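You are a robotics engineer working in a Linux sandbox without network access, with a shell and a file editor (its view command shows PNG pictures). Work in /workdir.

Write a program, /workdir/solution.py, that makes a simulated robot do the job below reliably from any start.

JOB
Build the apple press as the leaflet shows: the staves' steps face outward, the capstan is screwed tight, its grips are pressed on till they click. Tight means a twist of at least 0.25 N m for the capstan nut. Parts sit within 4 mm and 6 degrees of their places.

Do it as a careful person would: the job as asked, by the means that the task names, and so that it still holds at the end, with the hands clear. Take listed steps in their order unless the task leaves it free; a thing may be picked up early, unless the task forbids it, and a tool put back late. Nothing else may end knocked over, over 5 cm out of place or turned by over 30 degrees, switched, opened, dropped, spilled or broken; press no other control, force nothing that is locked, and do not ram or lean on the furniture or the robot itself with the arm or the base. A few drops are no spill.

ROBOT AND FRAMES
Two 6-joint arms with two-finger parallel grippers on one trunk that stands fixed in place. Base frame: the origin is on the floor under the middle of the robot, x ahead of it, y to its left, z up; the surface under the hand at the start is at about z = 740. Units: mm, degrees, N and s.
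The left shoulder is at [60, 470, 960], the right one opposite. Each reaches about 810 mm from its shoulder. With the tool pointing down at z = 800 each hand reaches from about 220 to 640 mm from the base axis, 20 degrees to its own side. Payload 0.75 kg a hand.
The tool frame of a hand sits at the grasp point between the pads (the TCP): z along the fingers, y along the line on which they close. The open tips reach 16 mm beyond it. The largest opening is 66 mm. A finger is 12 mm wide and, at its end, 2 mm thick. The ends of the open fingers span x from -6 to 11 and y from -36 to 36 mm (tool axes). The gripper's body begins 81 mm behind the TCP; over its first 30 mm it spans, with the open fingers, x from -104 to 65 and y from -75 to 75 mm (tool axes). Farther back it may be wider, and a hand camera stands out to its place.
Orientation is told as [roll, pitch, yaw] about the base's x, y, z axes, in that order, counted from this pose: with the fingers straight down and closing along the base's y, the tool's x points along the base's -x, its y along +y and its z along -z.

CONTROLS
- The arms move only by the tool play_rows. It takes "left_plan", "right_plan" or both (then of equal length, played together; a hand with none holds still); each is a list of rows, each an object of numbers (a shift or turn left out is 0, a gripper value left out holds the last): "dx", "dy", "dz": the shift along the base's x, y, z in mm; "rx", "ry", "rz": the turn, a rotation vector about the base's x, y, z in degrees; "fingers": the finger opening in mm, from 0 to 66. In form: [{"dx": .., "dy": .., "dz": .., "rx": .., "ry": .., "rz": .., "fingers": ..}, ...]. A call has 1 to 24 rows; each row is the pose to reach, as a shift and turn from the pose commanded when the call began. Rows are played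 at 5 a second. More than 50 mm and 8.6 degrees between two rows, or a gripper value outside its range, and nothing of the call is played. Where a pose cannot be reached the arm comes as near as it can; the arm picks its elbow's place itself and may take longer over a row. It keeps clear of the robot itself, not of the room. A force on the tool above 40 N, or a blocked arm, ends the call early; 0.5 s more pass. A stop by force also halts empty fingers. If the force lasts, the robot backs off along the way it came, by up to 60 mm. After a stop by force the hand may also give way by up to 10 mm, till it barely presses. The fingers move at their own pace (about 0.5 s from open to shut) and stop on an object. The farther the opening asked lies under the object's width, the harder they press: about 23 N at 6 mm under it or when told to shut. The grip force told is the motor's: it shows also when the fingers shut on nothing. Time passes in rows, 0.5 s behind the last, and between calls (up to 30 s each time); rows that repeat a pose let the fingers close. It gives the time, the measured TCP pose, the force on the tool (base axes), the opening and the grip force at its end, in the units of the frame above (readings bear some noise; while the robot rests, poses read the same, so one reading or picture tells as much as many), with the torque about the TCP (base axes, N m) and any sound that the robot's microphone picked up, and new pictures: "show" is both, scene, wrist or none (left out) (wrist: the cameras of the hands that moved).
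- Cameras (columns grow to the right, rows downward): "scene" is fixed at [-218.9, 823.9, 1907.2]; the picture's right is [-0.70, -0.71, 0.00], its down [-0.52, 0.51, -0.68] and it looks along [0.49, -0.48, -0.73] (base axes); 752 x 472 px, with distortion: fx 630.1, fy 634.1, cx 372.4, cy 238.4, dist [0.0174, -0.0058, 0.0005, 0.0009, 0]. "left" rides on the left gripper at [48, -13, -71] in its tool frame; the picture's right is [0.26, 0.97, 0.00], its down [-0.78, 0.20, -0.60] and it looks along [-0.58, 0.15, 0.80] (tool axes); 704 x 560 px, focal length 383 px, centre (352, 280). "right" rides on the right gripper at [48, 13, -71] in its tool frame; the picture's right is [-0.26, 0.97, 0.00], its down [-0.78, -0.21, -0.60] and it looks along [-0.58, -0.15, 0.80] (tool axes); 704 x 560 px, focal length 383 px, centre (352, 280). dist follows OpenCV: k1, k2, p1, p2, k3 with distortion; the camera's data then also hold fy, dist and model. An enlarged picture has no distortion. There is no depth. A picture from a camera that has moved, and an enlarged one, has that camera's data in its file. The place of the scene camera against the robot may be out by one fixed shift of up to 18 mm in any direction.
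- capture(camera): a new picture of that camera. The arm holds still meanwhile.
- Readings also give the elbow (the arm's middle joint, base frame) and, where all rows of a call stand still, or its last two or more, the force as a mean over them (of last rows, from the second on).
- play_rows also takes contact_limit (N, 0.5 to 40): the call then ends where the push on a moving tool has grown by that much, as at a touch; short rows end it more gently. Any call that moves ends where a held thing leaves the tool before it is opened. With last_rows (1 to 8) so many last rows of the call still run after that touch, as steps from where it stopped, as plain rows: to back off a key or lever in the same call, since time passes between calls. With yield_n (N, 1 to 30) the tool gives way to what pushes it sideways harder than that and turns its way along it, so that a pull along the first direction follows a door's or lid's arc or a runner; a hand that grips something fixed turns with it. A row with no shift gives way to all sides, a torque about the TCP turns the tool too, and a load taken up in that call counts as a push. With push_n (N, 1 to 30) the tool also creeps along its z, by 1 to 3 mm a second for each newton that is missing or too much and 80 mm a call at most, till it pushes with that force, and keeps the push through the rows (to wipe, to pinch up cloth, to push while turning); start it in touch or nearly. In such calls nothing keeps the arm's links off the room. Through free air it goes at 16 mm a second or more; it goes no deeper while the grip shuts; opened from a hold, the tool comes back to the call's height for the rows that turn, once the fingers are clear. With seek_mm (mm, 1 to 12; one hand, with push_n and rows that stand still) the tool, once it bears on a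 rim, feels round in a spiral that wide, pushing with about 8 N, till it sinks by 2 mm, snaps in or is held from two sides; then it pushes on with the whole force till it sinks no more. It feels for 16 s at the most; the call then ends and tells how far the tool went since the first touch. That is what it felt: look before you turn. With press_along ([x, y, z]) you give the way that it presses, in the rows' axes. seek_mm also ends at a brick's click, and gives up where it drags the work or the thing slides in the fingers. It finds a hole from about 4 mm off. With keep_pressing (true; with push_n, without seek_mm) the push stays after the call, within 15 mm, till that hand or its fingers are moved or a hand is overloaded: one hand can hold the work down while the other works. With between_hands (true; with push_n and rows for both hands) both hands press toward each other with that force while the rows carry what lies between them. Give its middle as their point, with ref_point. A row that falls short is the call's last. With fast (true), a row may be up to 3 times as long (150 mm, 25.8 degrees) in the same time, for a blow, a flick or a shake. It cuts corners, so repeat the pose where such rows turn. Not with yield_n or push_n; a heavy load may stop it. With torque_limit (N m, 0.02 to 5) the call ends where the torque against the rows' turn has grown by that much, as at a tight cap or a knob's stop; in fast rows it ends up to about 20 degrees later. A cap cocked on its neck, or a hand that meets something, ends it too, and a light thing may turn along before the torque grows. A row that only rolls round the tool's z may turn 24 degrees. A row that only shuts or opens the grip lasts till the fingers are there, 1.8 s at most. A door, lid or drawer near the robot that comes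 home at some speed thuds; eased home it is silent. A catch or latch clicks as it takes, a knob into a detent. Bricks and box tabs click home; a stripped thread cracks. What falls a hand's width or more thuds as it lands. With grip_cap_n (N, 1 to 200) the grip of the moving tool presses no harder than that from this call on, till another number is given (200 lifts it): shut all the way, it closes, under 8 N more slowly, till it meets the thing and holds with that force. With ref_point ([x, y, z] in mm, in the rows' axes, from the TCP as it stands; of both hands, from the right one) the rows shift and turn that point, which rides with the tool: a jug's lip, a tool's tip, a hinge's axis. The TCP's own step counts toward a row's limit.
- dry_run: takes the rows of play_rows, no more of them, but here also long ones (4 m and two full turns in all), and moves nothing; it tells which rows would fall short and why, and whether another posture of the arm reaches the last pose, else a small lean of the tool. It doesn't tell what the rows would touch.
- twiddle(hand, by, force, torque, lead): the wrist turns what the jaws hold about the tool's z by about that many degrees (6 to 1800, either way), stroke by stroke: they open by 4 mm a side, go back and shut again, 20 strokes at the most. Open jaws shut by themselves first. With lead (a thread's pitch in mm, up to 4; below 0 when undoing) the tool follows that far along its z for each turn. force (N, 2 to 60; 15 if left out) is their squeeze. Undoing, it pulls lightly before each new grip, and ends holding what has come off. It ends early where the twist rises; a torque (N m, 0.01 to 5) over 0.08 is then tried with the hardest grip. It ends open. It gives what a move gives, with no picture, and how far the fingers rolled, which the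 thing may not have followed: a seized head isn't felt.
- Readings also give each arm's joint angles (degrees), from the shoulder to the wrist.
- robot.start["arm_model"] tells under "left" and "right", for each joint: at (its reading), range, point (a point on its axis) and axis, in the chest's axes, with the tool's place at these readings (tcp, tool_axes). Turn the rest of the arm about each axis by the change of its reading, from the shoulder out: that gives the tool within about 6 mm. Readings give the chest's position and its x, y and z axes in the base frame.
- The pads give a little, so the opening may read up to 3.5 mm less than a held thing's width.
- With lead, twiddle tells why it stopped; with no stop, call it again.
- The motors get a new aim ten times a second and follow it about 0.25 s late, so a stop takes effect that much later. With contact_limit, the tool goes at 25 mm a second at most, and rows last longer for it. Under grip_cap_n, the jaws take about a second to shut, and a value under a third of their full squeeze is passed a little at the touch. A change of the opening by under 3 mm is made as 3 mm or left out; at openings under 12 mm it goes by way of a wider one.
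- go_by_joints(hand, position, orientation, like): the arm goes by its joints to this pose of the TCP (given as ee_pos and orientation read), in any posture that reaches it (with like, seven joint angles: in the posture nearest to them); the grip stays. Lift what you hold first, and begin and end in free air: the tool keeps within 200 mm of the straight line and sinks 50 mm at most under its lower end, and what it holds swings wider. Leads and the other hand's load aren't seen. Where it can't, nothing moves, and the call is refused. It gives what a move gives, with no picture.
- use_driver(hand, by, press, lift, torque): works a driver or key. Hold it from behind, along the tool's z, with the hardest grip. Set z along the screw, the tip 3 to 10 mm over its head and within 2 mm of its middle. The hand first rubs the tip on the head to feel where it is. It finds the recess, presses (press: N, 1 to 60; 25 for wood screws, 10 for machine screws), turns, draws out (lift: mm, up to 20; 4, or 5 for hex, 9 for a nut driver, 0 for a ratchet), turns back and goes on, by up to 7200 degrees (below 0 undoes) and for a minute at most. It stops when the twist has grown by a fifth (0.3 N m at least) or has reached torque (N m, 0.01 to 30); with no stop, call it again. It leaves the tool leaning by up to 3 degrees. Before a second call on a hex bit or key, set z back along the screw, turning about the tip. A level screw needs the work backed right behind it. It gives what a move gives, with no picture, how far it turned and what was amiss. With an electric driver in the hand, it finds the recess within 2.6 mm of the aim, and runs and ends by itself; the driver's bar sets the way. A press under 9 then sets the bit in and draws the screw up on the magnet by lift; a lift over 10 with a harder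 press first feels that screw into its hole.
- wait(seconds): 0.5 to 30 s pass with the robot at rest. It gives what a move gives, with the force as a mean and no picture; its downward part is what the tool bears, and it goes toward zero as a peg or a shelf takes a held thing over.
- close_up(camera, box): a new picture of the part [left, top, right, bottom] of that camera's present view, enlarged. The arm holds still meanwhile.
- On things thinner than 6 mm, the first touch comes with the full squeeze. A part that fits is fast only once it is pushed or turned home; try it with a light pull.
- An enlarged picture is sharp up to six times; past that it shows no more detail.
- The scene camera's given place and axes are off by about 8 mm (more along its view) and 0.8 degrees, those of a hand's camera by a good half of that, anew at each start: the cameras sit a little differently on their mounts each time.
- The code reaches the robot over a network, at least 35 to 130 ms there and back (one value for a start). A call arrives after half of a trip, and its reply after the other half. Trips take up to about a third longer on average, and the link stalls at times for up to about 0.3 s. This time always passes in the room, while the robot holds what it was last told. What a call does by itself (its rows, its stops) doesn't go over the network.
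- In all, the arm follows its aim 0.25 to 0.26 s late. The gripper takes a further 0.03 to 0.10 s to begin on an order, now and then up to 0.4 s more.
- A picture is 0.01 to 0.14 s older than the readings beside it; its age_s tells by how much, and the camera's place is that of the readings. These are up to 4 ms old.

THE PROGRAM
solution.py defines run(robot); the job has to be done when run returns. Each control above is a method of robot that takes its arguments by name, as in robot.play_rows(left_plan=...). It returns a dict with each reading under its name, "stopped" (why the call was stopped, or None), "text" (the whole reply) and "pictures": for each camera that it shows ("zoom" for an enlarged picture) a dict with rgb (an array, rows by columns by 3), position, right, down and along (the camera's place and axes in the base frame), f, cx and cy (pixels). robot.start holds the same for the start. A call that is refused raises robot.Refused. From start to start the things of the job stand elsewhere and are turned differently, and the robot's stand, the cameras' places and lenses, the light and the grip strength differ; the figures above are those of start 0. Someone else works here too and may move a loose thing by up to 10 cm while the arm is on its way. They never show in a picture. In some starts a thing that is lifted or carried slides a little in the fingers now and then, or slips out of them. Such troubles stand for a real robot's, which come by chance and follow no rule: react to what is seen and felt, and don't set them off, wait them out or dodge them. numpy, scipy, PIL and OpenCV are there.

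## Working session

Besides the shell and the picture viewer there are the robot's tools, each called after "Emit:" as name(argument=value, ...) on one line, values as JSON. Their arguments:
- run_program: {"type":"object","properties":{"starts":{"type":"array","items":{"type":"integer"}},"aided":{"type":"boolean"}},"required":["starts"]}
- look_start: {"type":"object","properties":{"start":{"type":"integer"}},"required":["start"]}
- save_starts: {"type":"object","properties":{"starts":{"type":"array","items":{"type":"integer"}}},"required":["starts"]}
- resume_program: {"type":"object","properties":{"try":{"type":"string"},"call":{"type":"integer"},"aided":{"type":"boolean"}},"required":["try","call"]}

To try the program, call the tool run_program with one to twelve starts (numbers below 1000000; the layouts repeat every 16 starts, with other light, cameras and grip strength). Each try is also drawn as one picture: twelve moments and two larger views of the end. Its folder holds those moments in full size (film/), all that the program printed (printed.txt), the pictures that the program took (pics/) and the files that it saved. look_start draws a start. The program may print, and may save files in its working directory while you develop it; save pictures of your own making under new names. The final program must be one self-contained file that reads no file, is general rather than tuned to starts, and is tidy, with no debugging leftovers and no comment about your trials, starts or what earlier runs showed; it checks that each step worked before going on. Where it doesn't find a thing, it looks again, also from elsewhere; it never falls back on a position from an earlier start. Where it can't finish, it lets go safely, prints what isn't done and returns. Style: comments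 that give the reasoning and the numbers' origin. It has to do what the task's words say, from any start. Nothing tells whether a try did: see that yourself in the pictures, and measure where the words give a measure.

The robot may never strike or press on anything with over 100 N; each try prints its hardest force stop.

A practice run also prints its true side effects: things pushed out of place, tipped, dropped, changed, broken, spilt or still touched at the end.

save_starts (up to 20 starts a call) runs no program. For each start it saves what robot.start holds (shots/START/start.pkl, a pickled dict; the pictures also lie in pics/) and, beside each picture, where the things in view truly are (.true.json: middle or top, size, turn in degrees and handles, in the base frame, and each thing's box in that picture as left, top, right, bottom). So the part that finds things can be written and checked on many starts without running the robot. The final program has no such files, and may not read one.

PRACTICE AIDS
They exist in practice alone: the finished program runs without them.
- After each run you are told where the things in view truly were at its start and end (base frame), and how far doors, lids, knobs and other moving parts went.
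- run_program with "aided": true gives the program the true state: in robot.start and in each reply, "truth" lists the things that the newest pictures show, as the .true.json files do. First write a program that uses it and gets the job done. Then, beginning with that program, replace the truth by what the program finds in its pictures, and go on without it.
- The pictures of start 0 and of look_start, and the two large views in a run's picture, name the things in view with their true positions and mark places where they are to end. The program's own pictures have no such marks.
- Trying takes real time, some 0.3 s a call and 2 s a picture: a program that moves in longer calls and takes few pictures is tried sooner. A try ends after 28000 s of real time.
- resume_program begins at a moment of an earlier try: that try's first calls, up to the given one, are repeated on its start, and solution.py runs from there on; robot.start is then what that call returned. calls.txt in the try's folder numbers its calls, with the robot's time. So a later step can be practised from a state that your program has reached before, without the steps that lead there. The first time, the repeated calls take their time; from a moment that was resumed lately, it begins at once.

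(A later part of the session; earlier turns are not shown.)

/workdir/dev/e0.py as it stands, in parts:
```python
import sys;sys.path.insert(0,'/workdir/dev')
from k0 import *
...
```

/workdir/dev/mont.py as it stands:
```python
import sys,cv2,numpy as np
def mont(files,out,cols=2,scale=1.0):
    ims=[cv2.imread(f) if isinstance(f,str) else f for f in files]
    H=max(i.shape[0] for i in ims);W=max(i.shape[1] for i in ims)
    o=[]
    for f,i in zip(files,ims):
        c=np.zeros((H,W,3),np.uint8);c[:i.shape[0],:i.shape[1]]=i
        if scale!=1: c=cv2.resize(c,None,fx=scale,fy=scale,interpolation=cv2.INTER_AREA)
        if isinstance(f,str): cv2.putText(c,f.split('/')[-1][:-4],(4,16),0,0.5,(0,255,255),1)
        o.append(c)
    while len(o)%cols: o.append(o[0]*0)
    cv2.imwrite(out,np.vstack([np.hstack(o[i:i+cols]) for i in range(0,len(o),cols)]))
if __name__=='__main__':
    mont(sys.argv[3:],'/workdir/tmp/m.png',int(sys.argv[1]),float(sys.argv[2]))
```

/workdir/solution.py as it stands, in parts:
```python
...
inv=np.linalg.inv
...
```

View /workdir/tmp/m.png

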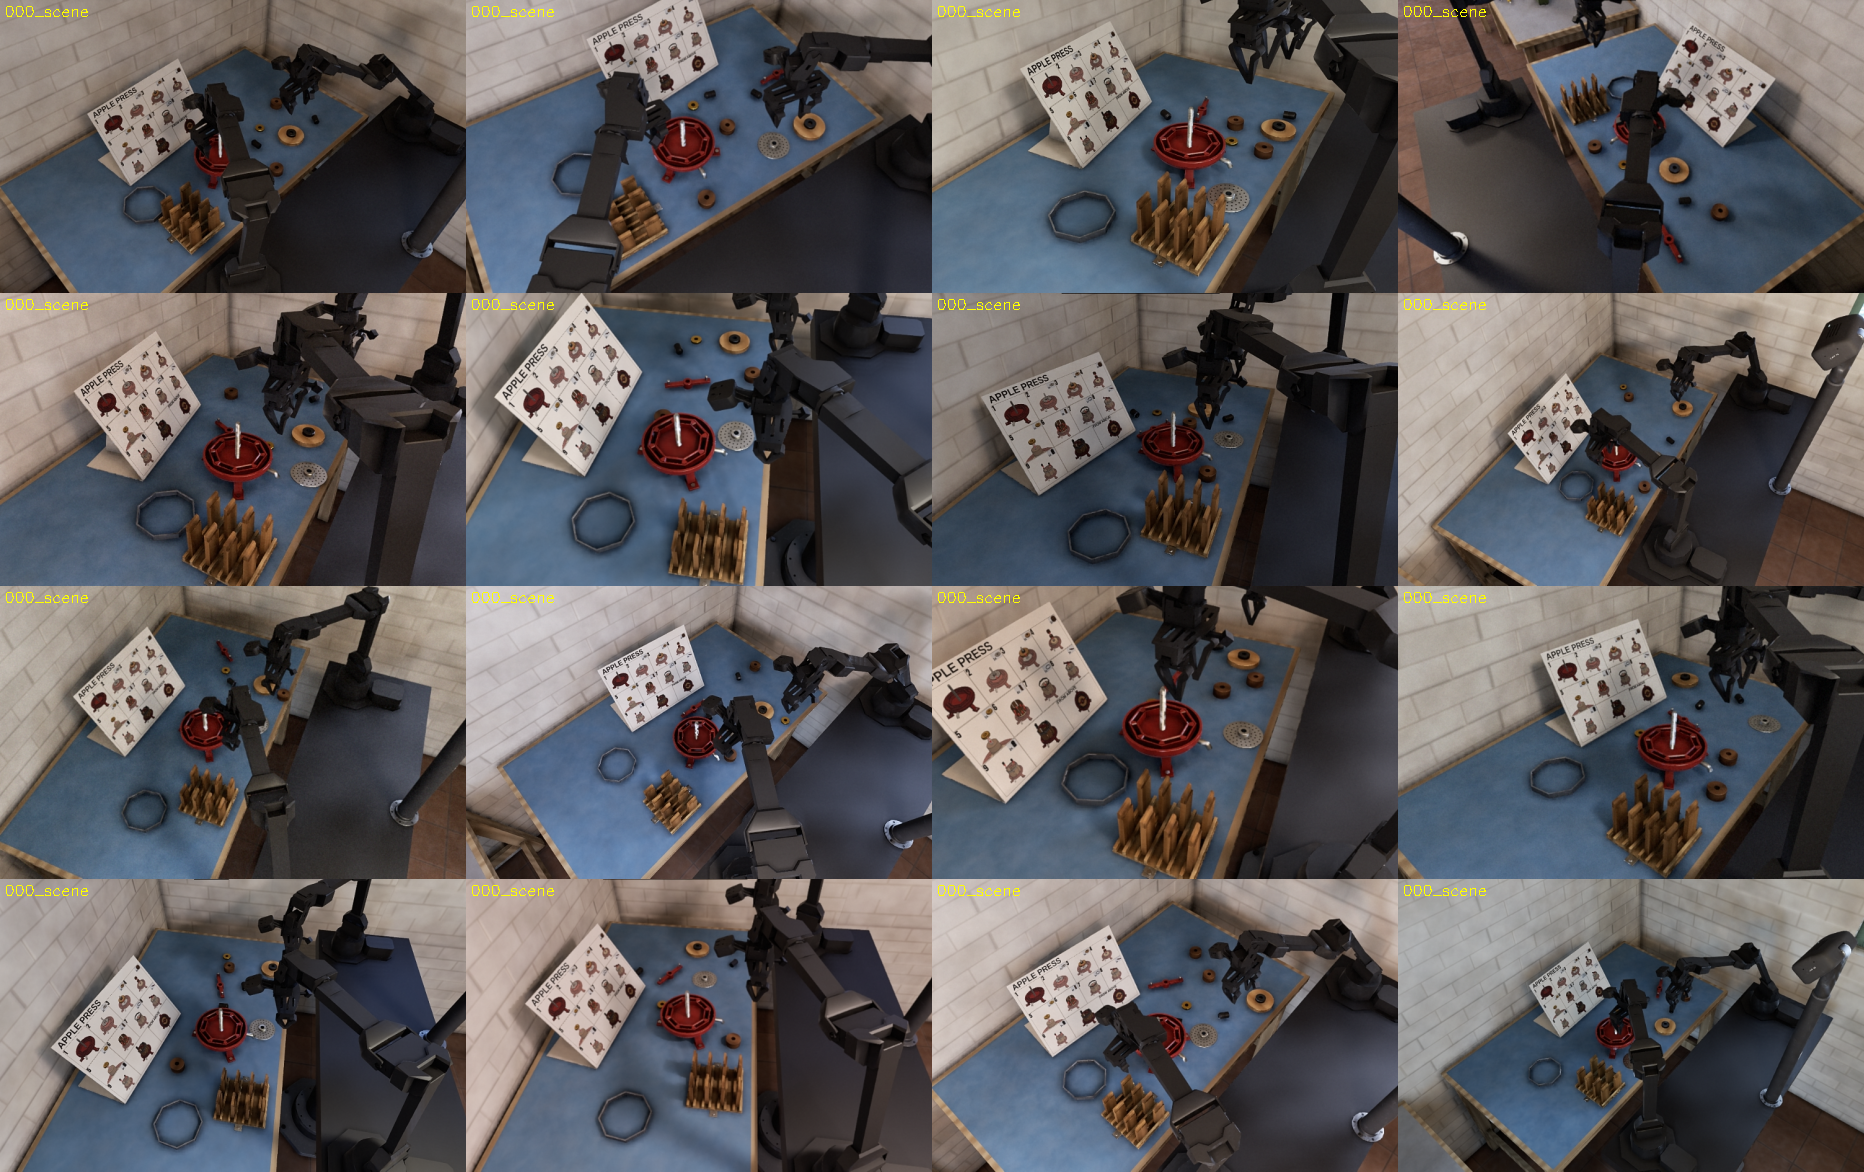

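```bash
cd /workdir; python3 -c "
import pickle,numpy as np
np.set_printoptions(precision=2,suppress=True,linewidth=200)
for i in range(16):
    s=pickle.load(open(f'shots/{i}/start.pkl','rb'))
    m=s['arm_model']
    P=np.array(m['left']['point']);Q=np.array(m['right']['point'])
    print(i,s['chest position'],np.array(s['chest axes'])[0],s['left_ee_pos'],s['right_ee_pos'],P[1],Q[1],np.linalg.norm(P[3]-P[1]).round(1),np.linalg.norm(P[5]-P[3]).round(1),np.linalg.norm(P[5]-m['left']['tcp']).round(1),round(s['pictures']['left']['f'],1),round(s['pictures']['right']['f'],1))
" | cut -c1-190; python3 -c "
import pickle,sys
sys.path.insert(0,'dev')
from mont import mont
L=pickle.load(open('runs/007_start1/log.pkl','rb'))
import numpy as np
mont([(255*(L[i]['pic']['rgb'][...,::-1]/255.)**.55).astype(np.uint8) for i in (1,3,5,7,9,11,13,15)],'tmp/m.png',4,.7)
"
```

```text
0 [0.1, -0.0, 960.1] [ 1. -0.  0.] [335.7, 309.6, 1071.3] [290.1, -8.0, 1066.7] [ 60. 470.   0.] [  60. -470.    0.] 305.8 300.0 199.8 383.2 383.2
1 [-0.0, 0.1, 960.0] [1. 0. 0.] [350.8, 228.6, 1083.7] [265.9, -115.8, 1065.6] [ 60. 470.   0.] [  60. -470.    0.] 305.9 300.0 199.8 383.2 383.2
2 [-0.1, -0.2, 959.8] [ 1. -0.  0.] [280.5, 217.3, 1130.1] [284.8, -55.7, 1079.0] [ 60. 470.   0.] [  60. -470.    0.] 305.8 300.0 199.8 383.2 383.2
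3 [-0.1, -0.0, 960.0] [ 1. -0.  0.] [410.4, 353.2, 1081.1] [349.0, -59.5, 1029.1] [ 60. 470.   0.] [  60. -470.    0.] 305.9 300.0 199.7 383.2 383.2
4 [0.0, 0.1, 959.9] [ 1. -0.  0.] [325.4, 140.6, 1029.9] [274.1, -94.5, 1062.9] [ 60. 470.   0.] [  60. -470.    0.] 305.8 300.1 199.7 383.2 383.2
5 [0.1, 0.0, 959.9] [ 1. -0.  0.] [321.8, 148.1, 1030.6] [316.8, -158.0, 1030.9] [ 60. 470.   0.] [  60. -470.    0.] 305.9 300.0 199.7 383.2 383.2
6 [0.1, 0.1, 960.0] [1. 0. 0.] [329.3, 130.5, 1029.9] [328.6, -132.5, 1031.3] [ 60. 470.   0.] [  60. -470.    0.] 305.8 300.0 199.7 383.2 383.2
7 [-0.1, -0.0, 960.0] [1. 0. 0.] [391.1, 385.2, 1094.4] [285.3, -51.5, 1087.3] [ 60. 470.   0.] [  60. -470.    0.] 305.9 300.0 199.7 383.2 383.2
8 [-0.2, -0.1, 960.2] [ 1. -0.  0.] [349.4, 59.1, 1029.6] [308.2, -174.9, 1068.6] [ 60. 470.   0.] [  60. -470.    0.] 305.8 300.0 199.7 383.2 383.2
9 [0.0, 0.2, 960.0] [ 1. -0.  0.] [327.6, 260.1, 1078.2] [289.9, -9.4, 1066.0] [ 60. 470.   0.] [  60. -470.    0.] 305.8 300.0 199.7 383.2 383.2
10 [0.1, -0.2, 960.0] [ 1. -0.  0.] [369.1, 330.6, 1073.1] [345.7, -76.4, 1028.9] [ 60. 470.   0.] [  60. -470.    0.] 305.8 300.0 199.7 383.2 383.2
11 [-0.0, -0.2, 960.0] [ 1. -0.  0.] [310.3, 170.5, 1071.7] [348.7, -60.9, 1029.6] [ 60. 470.   0.] [  60. -470.    0.] 305.8 300.0 199.7 383.2 383.2
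12 [0.1, 0.1, 960.0] [1. 0. 0.] [324.2, 141.4, 1030.7] [331.2, -125.6, 1030.2] [ 60. 470.   0.] [  60. -470.    0.] 305.9 300.0 199.7 383.2 383.2
13 [0.1, 0.1, 960.1] [ 1. -0.  0.] [278.2, 84.2, 1067.8] [264.1, -120.1, 1098.6] [ 60. 470.   0.] [  60. -470.    0.] 305.8 300.0 199.7 383.2 383.2
14 [0.0, -0.1, 959.9] [1. 0. 0.] [365.4, 369.1, 1062.7] [290.3, -2.2, 1057.1] [ 60. 470.   0.] [  60. -470.    0.] 305.9 299.9 199.8 383.2 383.2
15 [-0.1, -0.2, 960.0] [ 1. -0.  0.] [339.4, 245.1, 1096.4] [288.0, -31.7, 1054.9] [ 60. 470.   0.] [  60. -470.    0.] 305.9 300.0 199.7 383.2 383.2
```

View /workdir/tmp/m.png

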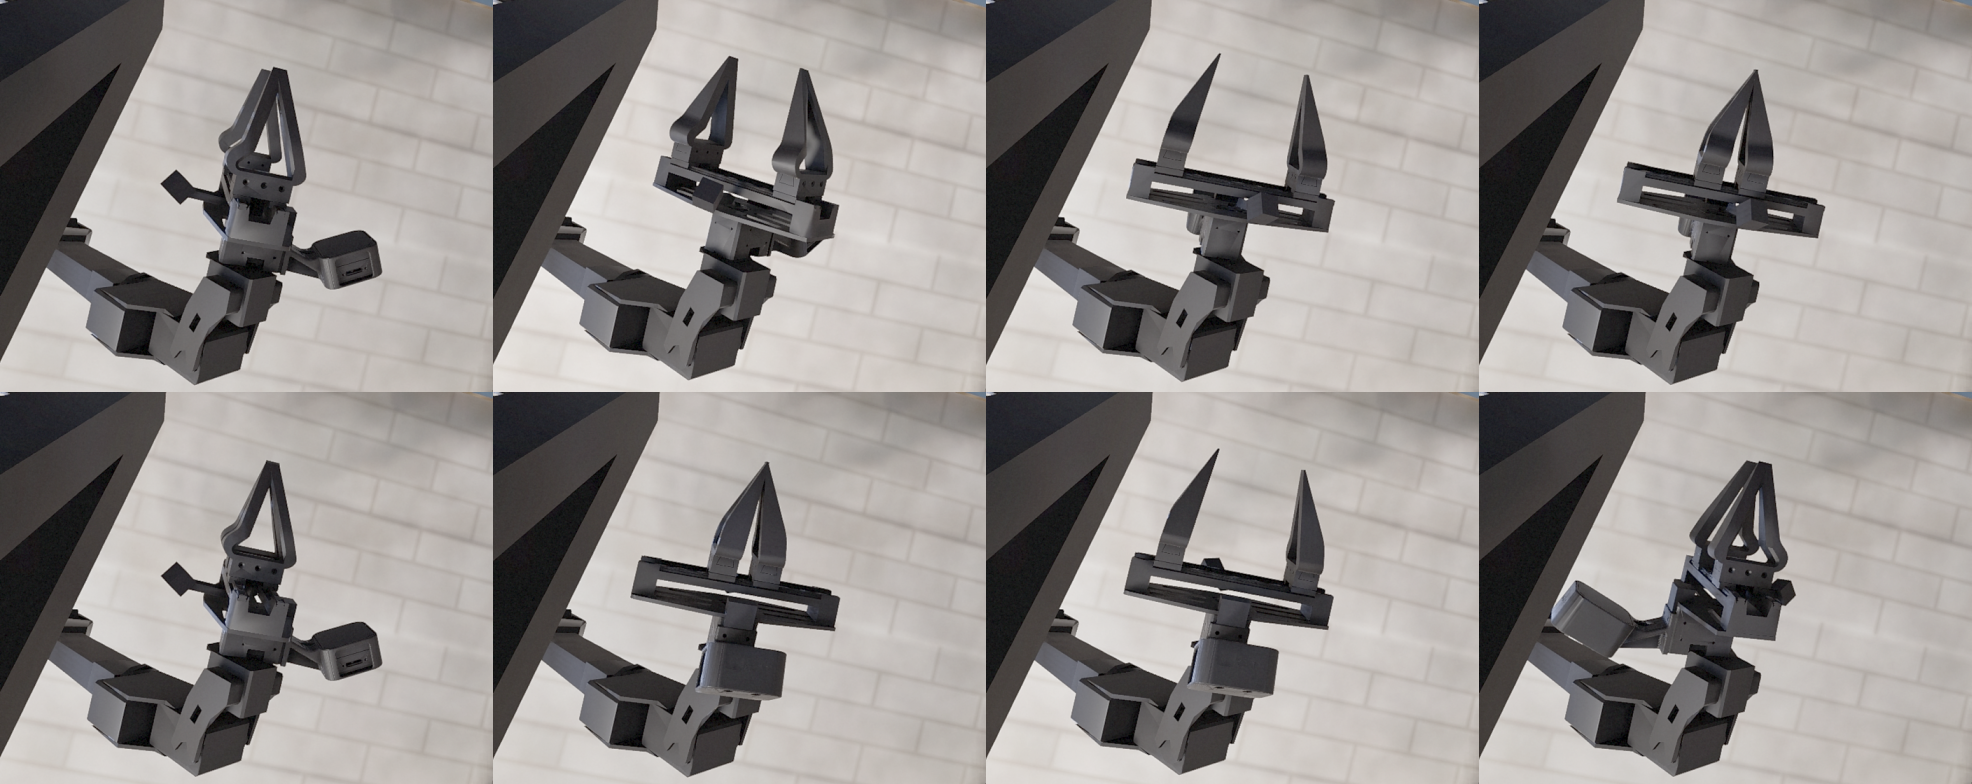

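```bash
mkdir -p /workdir/src; cd /workdir; cat > src/10_math.py <<'EOF'
"""Builds the apple press with two soft arms.

The arms' readings are some degrees off, so each arm first calibrates itself on the
bolted-down press base. Parts are then found by colour and measured by fitting edge
models to pictures: on the table, again in the fingers, and once more in their place.
The base lies beyond the reach of an upright hand, so every grasp is planned, leaning
as far as reach demands and checked against a height map of the table.

Lengths are mm. Angles are radians unless written with DEG. Poses are 4x4 matrices.
"""
import itertools
from functools import cached_property

import cv2
import numpy as np
from scipy.optimize import least_squares
from scipy.spatial.transform import Rotation

DEG = np.pi / 180
HANDS = ("left", "right")
UP = np.array([0.0, 0.0, 1.0])
RANDOM = np.random.default_rng(0)


class Trouble(Exception):
    """A step didn't work; the message says what was seen or felt."""


# ---------------------------------------------------------------- poses

def pose(rotation=np.eye(3), position=(0, 0, 0)):
    """Poses from rotations and positions; like most helpers here it takes stacks too."""
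    rotation, position = np.asarray(rotation), np.asarray(position)
    result = np.zeros(np.broadcast_shapes(rotation.shape[:-2], position.shape[:-1]) + (4, 4))
    result[..., :3, :3], result[..., :3, 3], result[..., 3, 3] = rotation, position, 1
    return result


def turn(axis, angle):
    """The pose that turns about the x (0), y (1) or z (2) axis."""
    i, j = (axis + 1) % 3, (axis + 2) % 3
    result = np.zeros(np.shape(angle) + (4, 4))
    result[..., axis, axis] = result[..., 3, 3] = 1
    result[..., i, i] = result[..., j, j] = np.cos(angle)
    result[..., j, i] = np.sin(angle)
    result[..., i, j] = -np.sin(angle)
    return result


def shift(x=0.0, y=0.0, z=0.0):
    return pose(position=np.stack(np.broadcast_arrays(x, y, z), -1))


def inverse(frame):
    back = np.swapaxes(frame[..., :3, :3], -1, -2)
    return pose(back, -(back @ frame[..., :3, 3:])[..., 0])


def place(frame, points):
    """Points (n, 3) given in a frame, as seen from outside it."""
    return points @ np.swapaxes(frame[..., :3, :3], -1, -2) + frame[..., None, :3, 3]


def nudge(step):
    """The pose for a shift and a rotation vector."""
    step = np.asarray(step, float)
    return pose(Rotation.from_rotvec(step[..., 3:]).as_matrix(), step[..., :3])


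def step_of(frame):
    """The shift and rotation vector of a pose: the reverse of nudge."""
    return np.concatenate([frame[..., :3, 3], Rotation.from_matrix(frame[..., :3, :3]).as_rotvec()], -1)


def norm(vectors):
    return np.linalg.norm(vectors, axis=-1)


def unit(vectors):
    return vectors / (norm(vectors)[..., None] + 1e-12)


def dot(a, b):
    return (a * b).sum(-1)


def angle_between(a, b):
    return np.arccos(np.clip(dot(unit(a), unit(b)), -1, 1))


def wrap(angle, period=2 * np.pi):
    return (angle + period / 2) % period - period / 2


def yaw_of(frame):
    return np.arctan2(frame[..., 1, 0], frame[..., 0, 0])


def spread(*sizes):
    """A covariance from standard deviations: three shifts in mm, three turns in degrees."""
    return np.diag((np.array(sizes, float) * [1, 1, 1, DEG, DEG, DEG]) ** 2)


def respread(covariance, frame):
    """A pose's covariance in its own axes, from one given in the axes that it stands in."""
    axes = np.kron(np.eye(2), frame[:3, :3].T)
    return axes @ covariance @ axes.T
EOF
cat > src/20_mesh.py <<'EOF'


# ---------------------------------------------------------------- shapes

class Shape:
    """A surface of flat four-sided faces, with sample points along its edges.

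    Each sample has its place, the edge's direction and the outward normals of the faces
    to the edge's left and right.
    """

    def __init__(self, faces, edges):
        self.faces, self.edges = faces, edges
        self.normals = face_normals(faces)
        corners = faces.reshape(-1, 3)
        self.middle = (corners.min(0) + corners.max(0)) / 2
        self.radius = norm(corners - self.middle).max()

    def __add__(self, other):
        return Shape(np.concatenate([self.faces, other.faces]), np.concatenate([self.edges, other.edges]))

    def moved(self, frame):
        edges = self.edges @ frame[:3, :3].T
        edges[:, 0] += frame[:3, 3]
        return Shape(place(frame, self.faces), edges)

    def around(self, count):
        """Copies at even steps round the z axis."""
        return sum((self.moved(turn(2, k * 2 * np.pi / count)) for k in range(1, count)), self)

    def without_edges(self, test=lambda points: np.ones(len(points), bool)):
        return Shape(self.faces, self.edges[~test(self.edges[:, 0])])

    def surface(self, spacing):
        """Points all over the surface and their normals, about so far apart."""
        points, normals = [], []
        for (a, b, c, d), normal in zip(self.faces, self.normals):
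            u = np.linspace(0, 1, int(max(norm(b - a), norm(c - d)) / spacing) + 2)[:, None, None]
            v = np.linspace(0, 1, int(max(norm(d - a), norm(c - b)) / spacing) + 2)[None, :, None]
            points.append(((a + (b - a) * u) * (1 - v) + (d + (c - d) * u) * v).reshape(-1, 3))
            normals.append(np.tile(normal, (len(points[-1]), 1)))
        points, normals = np.concatenate(points), np.concatenate(normals)
        keep = np.unique(np.round(points / (0.7 * spacing)), axis=0, return_index=True)[1]
        return points[keep], normals[keep]

    def hides(self, eye, points, depth=0.6):
        """Which points lie behind a face, by more than depth, as seen from the eye."""
        hidden = np.zeros(len(points), bool)
        rays, to_middle = points - eye, self.middle - eye
        along = np.clip(rays @ to_middle / dot(rays, rays), 0, 1)
        near = norm(rays * along[:, None] - to_middle) < self.radius
        if near.any():
            height = dot(self.normals, eye - self.faces[:, 0])
            corners = (self.faces[height > 0] - eye).astype(np.float32)
            rays = rays[near].astype(np.float32)
            through = rays @ self.normals[height > 0].T + height[height > 0] < -depth
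            for k in range(4):
                through &= rays @ np.cross(corners[:, k], corners[:, k - 1]).T >= 0
            hidden[near] = through.any(1)
        return hidden


def face_normals(faces):
    return unit(np.cross(faces[..., 2, :] - faces[..., 0, :], faces[..., 3, :] - faces[..., 1, :]))


def loft(rings, spacing=4.0):
    """The skin over rings of corners. Rings run anticlockwise and follow each other upward."""
    rings = np.array(rings, float)
    ahead = np.roll(rings, -1, 1)
    faces = np.stack([rings[:-1], ahead[:-1], ahead[1:], rings[1:]], 2)
    normals = face_normals(faces)
    lines = [(rings[:-1], rings[1:], np.roll(normals, 1, 1), normals),
             (rings[1:-1], ahead[1:-1], normals[1:], normals[:-1])]
    if np.allclose(rings[0], rings[-1]):
        lines.append((rings[:1], ahead[:1], normals[:1], normals[-1:]))
    edges = []
    for line in lines:
        for start, end, left, right in zip(*(np.reshape(item, (-1, 3)) for item in line)):
            length = norm(end - start)
            if length > 0.5 and left @ right < 0.9999 and norm(left) * norm(right) > 0.5:
                count = int(length / spacing + (0.3 if length < 1.6 and abs(end - start)[2] > 0.1 else 1))
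                edges += [(start + (end - start) * (k + 0.5) / count, unit(end - start), left, right)
                          for k in range(count)]
    return Shape(faces[norm(normals) > 0.5], np.array(edges))


def lathe(profile, sides=32, spacing=4.0):
    """A turned shape from (radius, height) pairs. With few sides, radius is to the flats."""
    angles = (np.arange(sides) + 0.5) * 2 * np.pi / sides
    scale = 1 / np.cos(np.pi / sides)
    return loft([np.c_[r * scale * np.cos(angles), r * scale * np.sin(angles), np.full(sides, z)]
                 for r, z in profile], spacing)


def stack(levels, spacing=4.0):
    """A closed shape through level rectangles (x from, x to, y from, y to, z), lowest first."""
    rings = [np.array([(x0, y0, z), (x1, y0, z), (x1, y1, z), (x0, y1, z)], float) for x0, x1, y0, y1, z in levels]
    return loft([np.tile(rings[0].mean(0), (4, 1))] + rings + [np.tile(rings[-1].mean(0), (4, 1))], spacing)


def box(x0, x1, y0, y1, z0, z1):
    return stack([(x0, x1, y0, y1, z0), (x0, x1, y0, y1, z1)])
EOF
cat > src/40_vision.py <<'EOF'


# ---------------------------------------------------------------- pictures

class Picture:
    """A camera's picture, with the camera's pose and what else stood in its view."""

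    DIRECTIONS = 12

    def __init__(self, data, frame, occluders=()):
        self.rgb, self.focal = data["rgb"], data["f"]
        # The given centre counts from the picture's corner, array indices from a pixel's middle.
        self.centre = np.array([data["cx"], data["cy"]]) - 0.5
        self.size = np.array(self.rgb.shape[1::-1])
        self.frame, self.occluders = frame, list(occluders)

    @cached_property
    def tone(self):
        """Log colour, in which a step is the same size in light and shade."""
        return np.log(cv2.GaussianBlur(self.rgb.astype(np.float32), (0, 0), 0.8) + 15)

    @cached_property
    def slopes(self):
        """The steepest channel's slope per pixel, across and down."""
        across, down = (cv2.Sobel(self.tone, -1, *order, scale=1 / 8) for order in ((1, 0), (0, 1)))
        best = np.argmax(across ** 2 + down ** 2, 2)[..., None]
        return [np.take_along_axis(slope, best, 2)[..., 0] for slope in (across, down)]

    @cached_property
    def faint(self):
        """The least slope that stands out of this picture's grain."""
        return max(0.012, 3.5 * float(np.median(np.hypot(*self.slopes)[::4, ::4])))

    @cached_property
    def edge_distance(self):
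        """Quarter pixels to the nearest edge that brightens in each direction, then either way."""
        across, down = ((slope * 2e4).clip(-3e4, 3e4).astype(np.int16) for slope in self.slopes)
        edge = cv2.Canny(across, down, 2e4 * self.faint, 3.5e4 * self.faint, L2gradient=True) > 0
        heading = np.arctan2(down[edge], across[edge])
        maps = []
        for k in range(self.DIRECTIONS):
            empty = np.ones(edge.shape, np.uint8)
            empty[edge] = abs(wrap(heading - k * 2 * np.pi / self.DIRECTIONS)) > 24 * DEG
            maps.append((cv2.distanceTransform(empty, cv2.DIST_L2, 3).clip(0, 63) * 4).astype(np.uint8))
        return np.concatenate([maps, np.minimum(maps, np.roll(maps, self.DIRECTIONS // 2, 0))])

    def pixels(self, local):
        return self.centre + self.focal * local[..., :2] / np.maximum(local[..., 2:], 1)

    def project(self, points):
        return self.pixels(place(inverse(self.frame), points))

    def holds(self, pixels, margin=2):
        return ((pixels >= margin) & (pixels <= self.size - 1 - margin)).all(-1)

    def sees(self, points):
        seen = self.holds(self.project(points))
        for shape, frame in self.occluders:
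            back = inverse(frame)
            seen[seen] = ~shape.hides(place(back, self.frame[None, :3, 3])[0], place(back, points[seen]))
        return seen

    def ground(self, pixels, height):
        """Where the rays through these pixels meet a level plane."""
        rays = np.c_[(pixels - self.centre) / self.focal, np.ones(len(pixels))] @ self.frame[:3, :3].T
        return self.frame[:3, 3] + rays * (height - self.frame[2, 3]) / np.minimum(rays[:, 2:], -1e-3)


def sample(image, pixels):
    pixels = pixels.astype(np.float32)
    return cv2.remap(image, pixels[..., 0], pixels[..., 1], cv2.INTER_LINEAR, borderMode=cv2.BORDER_REPLICATE)


# ---------------------------------------------------------------- fitting a shape to pictures

class Outline:
    """The edge samples of a shape that a picture should show when the shape is at a pose."""

    def __init__(self, picture, shape, frame, lit_from_above=False):
        self.picture = picture
        eye = place(inverse(frame), picture.frame[None, :3, 3])[0]
        points, tangents, left, right = shape.edges.transpose(1, 0, 2)
        toward = unit(eye - points)
        left_seen, right_seen = dot(left, toward) > 0, dot(right, toward) > 0
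        convex = dot(np.cross(left, right), tangents) > 0
        contour = (left_seen != right_seen) & convex
        crease = left_seen & right_seen & convex & (dot(left, right) < 0.85)
        # Between faces of one paint the one that looks up more is the brighter, and an
        # upward face is brighter than the hollow behind it.
        lift = np.where(left_seen, left[:, 2], 0.3) - np.where(right_seen, right[:, 2], 0.3)
        sign = np.sign(lift) * (abs(lift) > 0.25) * lit_from_above
        if lit_from_above:
            crease &= abs(lift) > 0.6
        keep = (contour | crease) & (abs(dot(tangents, toward)) < 0.97)
        keep[keep] = picture.sees(place(frame, points[keep]))
        keep[keep] = ~shape.hides(eye, points[keep], 0.2)
        self.points, self.tangents, self.sign = points[keep], tangents[keep], sign[keep]
        self.contour = contour[keep]

    def project(self, frames, chosen=slice(None)):
        """Camera coordinates, pixels and the pixel direction to each edge's left."""
        to_camera = inverse(self.picture.frame) @ frames
        local = place(to_camera, self.points[chosen])
        heading = self.tangents[chosen] @ np.swapaxes(to_camera[..., :3, :3], -1, -2)
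        along = unit(heading[..., :2] * local[..., 2:] - local[..., :2] * heading[..., 2:])
        return local, self.picture.pixels(local), along[..., ::-1] * [1, -1]

    def rough_scores(self, frames, slack):
        """For many poses, the number of samples with a like edge within slack mm."""
        picture, stride = self.picture, len(self.points) // 140 + 1
        chosen = slice(RANDOM.integers(stride), None, stride)
        local, pixels, normals = self.project(frames, chosen)
        sign, count = self.sign[chosen], picture.DIRECTIONS
        heading = np.arctan2(normals[..., 1], normals[..., 0]) + np.pi * (sign < 0)
        layer = np.round(heading * count / (2 * np.pi)).astype(int) % count + count * (sign == 0)
        column, row = np.moveaxis(np.round(pixels.clip(0, picture.size - 1)).astype(int), -1, 0)
        reach = np.clip(slack * picture.focal / local[..., 2], 1.5, 60)
        near = np.maximum(1 - picture.edge_distance[layer, row, column] / 4 / reach, 0)
        return stride * np.where(picture.holds(pixels, 0), near, 0.3).sum(-1)

    def match(self, frame, slack):
        """Per sample: the gap in mm to the best edge within slack mm, its weight, and how a pose step closes it."""
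        picture = self.picture
        local, pixels, normals = self.project(frame)
        scale = picture.focal / local[:, 2]
        reach = np.clip(slack * scale, 1.8, 30)
        offsets = np.arange(-np.ceil(reach.max()) - 1.5, np.ceil(reach.max()) + 1.6, 0.5)
        line = pixels[:, None] + normals[:, None] * offsets[:, None]
        beside = normals[:, None, ::-1] * [1.3, -1.3]
        profile = sum(sample(picture.tone, line + k * beside) for k in (-1, 0, 1)) / 3
        change = profile[:, 2:] - profile[:, :-2]
        slope = np.where(self.sign[:, None] == 0, abs(change).max(2), (change * self.sign[:, None, None]).max(2))
        before, slope, after, offsets = slope[:, :-2], slope[:, 1:-1], slope[:, 2:], offsets[2:-2]
        strength = np.maximum(slope - picture.faint, 0)
        strength = strength / (strength + 2 * picture.faint) * ((slope >= before) & (slope > after))
        best = np.argmax(strength * np.maximum(1 - (offsets / (1.2 * reach[:, None])) ** 2, 0), 1)
        a, b, c, weight = (item[np.arange(len(best)), best] for item in (before, slope, after, strength))
        gap = offsets[best] + np.clip(0.25 * (a - c) / np.minimum(a - 2 * b + c, -1e-9), -0.5, 0.5)
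        pull = np.c_[normals, -dot(normals, local[:, :2]) / local[:, 2]] @ picture.frame[:3, :3].T @ frame[:3, :3]
        weight = weight * (abs(gap) < 1.2 * reach) * picture.holds(pixels)
        return gap / scale, weight, np.c_[pull, np.cross(self.points, pull)], 1 / scale


class Fit:
    """A fitted pose, its covariance, and how many of the samples in view found their edge."""

    def __init__(self, frame, covariance, found, count):
        self.frame, self.covariance, self.found, self.count = frame, covariance, found, count
        self.share = found / max(count, 1)


def refine(shape, pictures, frame, guess, doubt, slacks=(1.5, 1.0, 0.6, 0.6), lit_from_above=False):
    """Gauss-Newton on the gaps between a shape's edges and the pictures', held to a guess by its doubt."""
    prior = np.linalg.inv(doubt)
    outlines = [Outline(picture, shape, frame, lit_from_above) for picture in pictures]
    outlines = [outline for outline in outlines if len(outline.points)]
    if not outlines:
        return Fit(guess, doubt, 0, 0)
    for slack in slacks:
        gap, weight, pull, pixel = (np.concatenate(item) for item in zip(*(o.match(frame, slack) for o in outlines)))
        # An edge is placed to half a pixel, a model's edge to some 0.15 mm.
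        noise = np.hypot(0.5 * pixel, 0.15)
        away, step = step_of(inverse(guess) @ frame), np.zeros(6)
        for _ in range(4):
            trust = weight / (1 + ((gap - pull @ step) / np.maximum(noise, slack / 3)) ** 2) ** 2
            # Neighbouring samples share their errors, so each counts as a quarter.
            weighted = pull.T * (trust / noise ** 2 / 4)
            information = weighted @ pull + prior
            step = np.linalg.solve(information, weighted @ gap - prior @ away)
        frame = frame @ nudge(step)
    found = (np.minimum(2 * weight, 1) * np.exp(-0.5 * ((gap - pull @ step) / (1.5 * noise)) ** 2)).sum()
    return Fit(frame, np.linalg.inv(information), found, len(gap))


def fit_shape(shape, pictures, guess, doubt, lit_from_above=False, tries=1200):
    """The pose that suits the pictures best, among those that the guess and its doubt allow.

    Poses drawn from the doubt are scored, and the best few bred with ever less spread and
    slack; those that still differ are refined.
    """
    root = np.linalg.cholesky(doubt)
    sway = np.sqrt(np.trace(doubt[:3, :3]) + np.trace(doubt[3:, 3:]) * shape.radius ** 2 / 3)
    best, width = np.zeros((1, 6)), 1.2
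    while sway * width > 0.8:
        draws = np.r_[best, best[RANDOM.integers(len(best), size=tries)] + width * RANDOM.normal(size=(tries, 6))]
        outlines = [Outline(picture, shape, guess @ nudge(root @ best[0]), lit_from_above) for picture in pictures]
        frames = guess @ nudge(draws @ root.T)
        scores = sum(outline.rough_scores(frames, max(1.0, sway * width / 2.5)) for outline in outlines)
        scores = scores * (1 - 0.002 * dot(draws, draws))
        best, width = distinct(draws[np.argsort(-scores)], width / 2, 24), width * 0.55
    fits = [refine(shape, pictures, guess @ nudge(root @ draw), guess, doubt, lit_from_above=lit_from_above)
            for draw in np.r_[distinct(best, 1.0 / sway, 4), np.zeros((1, 6))]]
    return max(fits, key=lambda fit: fit.found * np.sqrt(fit.share))


def distinct(ranked, apart, count):
    """The first few of ranked points that lie apart from each other."""
    chosen = []
    while len(ranked) and len(chosen) < count:
        chosen.append(ranked[0])
        ranked = ranked[norm(ranked - ranked[0]) > apart]
    return np.array(chosen)
EOF
cat > dev/build.py <<'EOF'
"""python3 dev/build.py [extra.py ...] -> solution.py (src/*.py + extras); also importable: from build import L"""
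import glob,sys,os
def text(extra=()):
    return ''.join(open(f).read() for f in sorted(glob.glob('/workdir/src/*.py'))+list(extra))
if __name__=='__main__':
    open('/workdir/solution.py','w').write(text(sys.argv[1:]))
EOF
cat > dev/lib.py <<'EOF'
import sys,glob,pickle,time
sys.path.insert(0,'/workdir/dev')
for _f in sorted(glob.glob('/workdir/src/*.py')): exec(compile(open(_f).read(),_f,'exec'))
from mont import mont
np.set_printoptions(precision=2,suppress=True,linewidth=200)
def canvas(p,s=1,gamma=.7):
    im=(255*(p.rgb[...,::-1]/255.)**gamma).astype(np.uint8)
    return cv2.resize(im,None,fx=s,fy=s,interpolation=cv2.INTER_CUBIC)
def dots(im,uv,col,s=1,r=.9):
    for u,v in (uv+.5)*s-.5:
        if abs(u)<5000 and abs(v)<5000: cv2.circle(im,(int(u*16),int(v*16)),int(r*16),col,-1,cv2.LINE_AA,4)
    return im
def overlay(p,shape,T,im=None,s=1,lit=False,col=None,r=1.1):
    if im is None: im=canvas(p,s)
    o=Outline(p,shape,T,lit)
    if len(o.points):
        uv=o.project(T)[1];g,w,_,px=o.match(T,.6);ok=(w>.2)&(abs(g)<1.5*np.hypot(.5*px,.15))
        dots(im,uv[ok],col or (0,255,0),s,r);dots(im,uv[~ok],col or (255,0,255),s,r)
    return im
def label(im,t): cv2.putText(im,t,(4,18),0,.55,(0,255,255),1,cv2.LINE_AA);return im
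def crop(im,uv,pad=25,size=470):
    lo=uv.min(0)-pad;hi=uv.max(0)+pad;c=(lo+hi)/2;h=max(hi-lo)/2;k=size/(2*h)
    return cv2.warpAffine(im,np.array([[k,0,size/2-k*c[0]],[0,k,size/2-k*c[1]]]),(size,size),flags=cv2.INTER_CUBIC)
EOF
```

```text
(no output)
```

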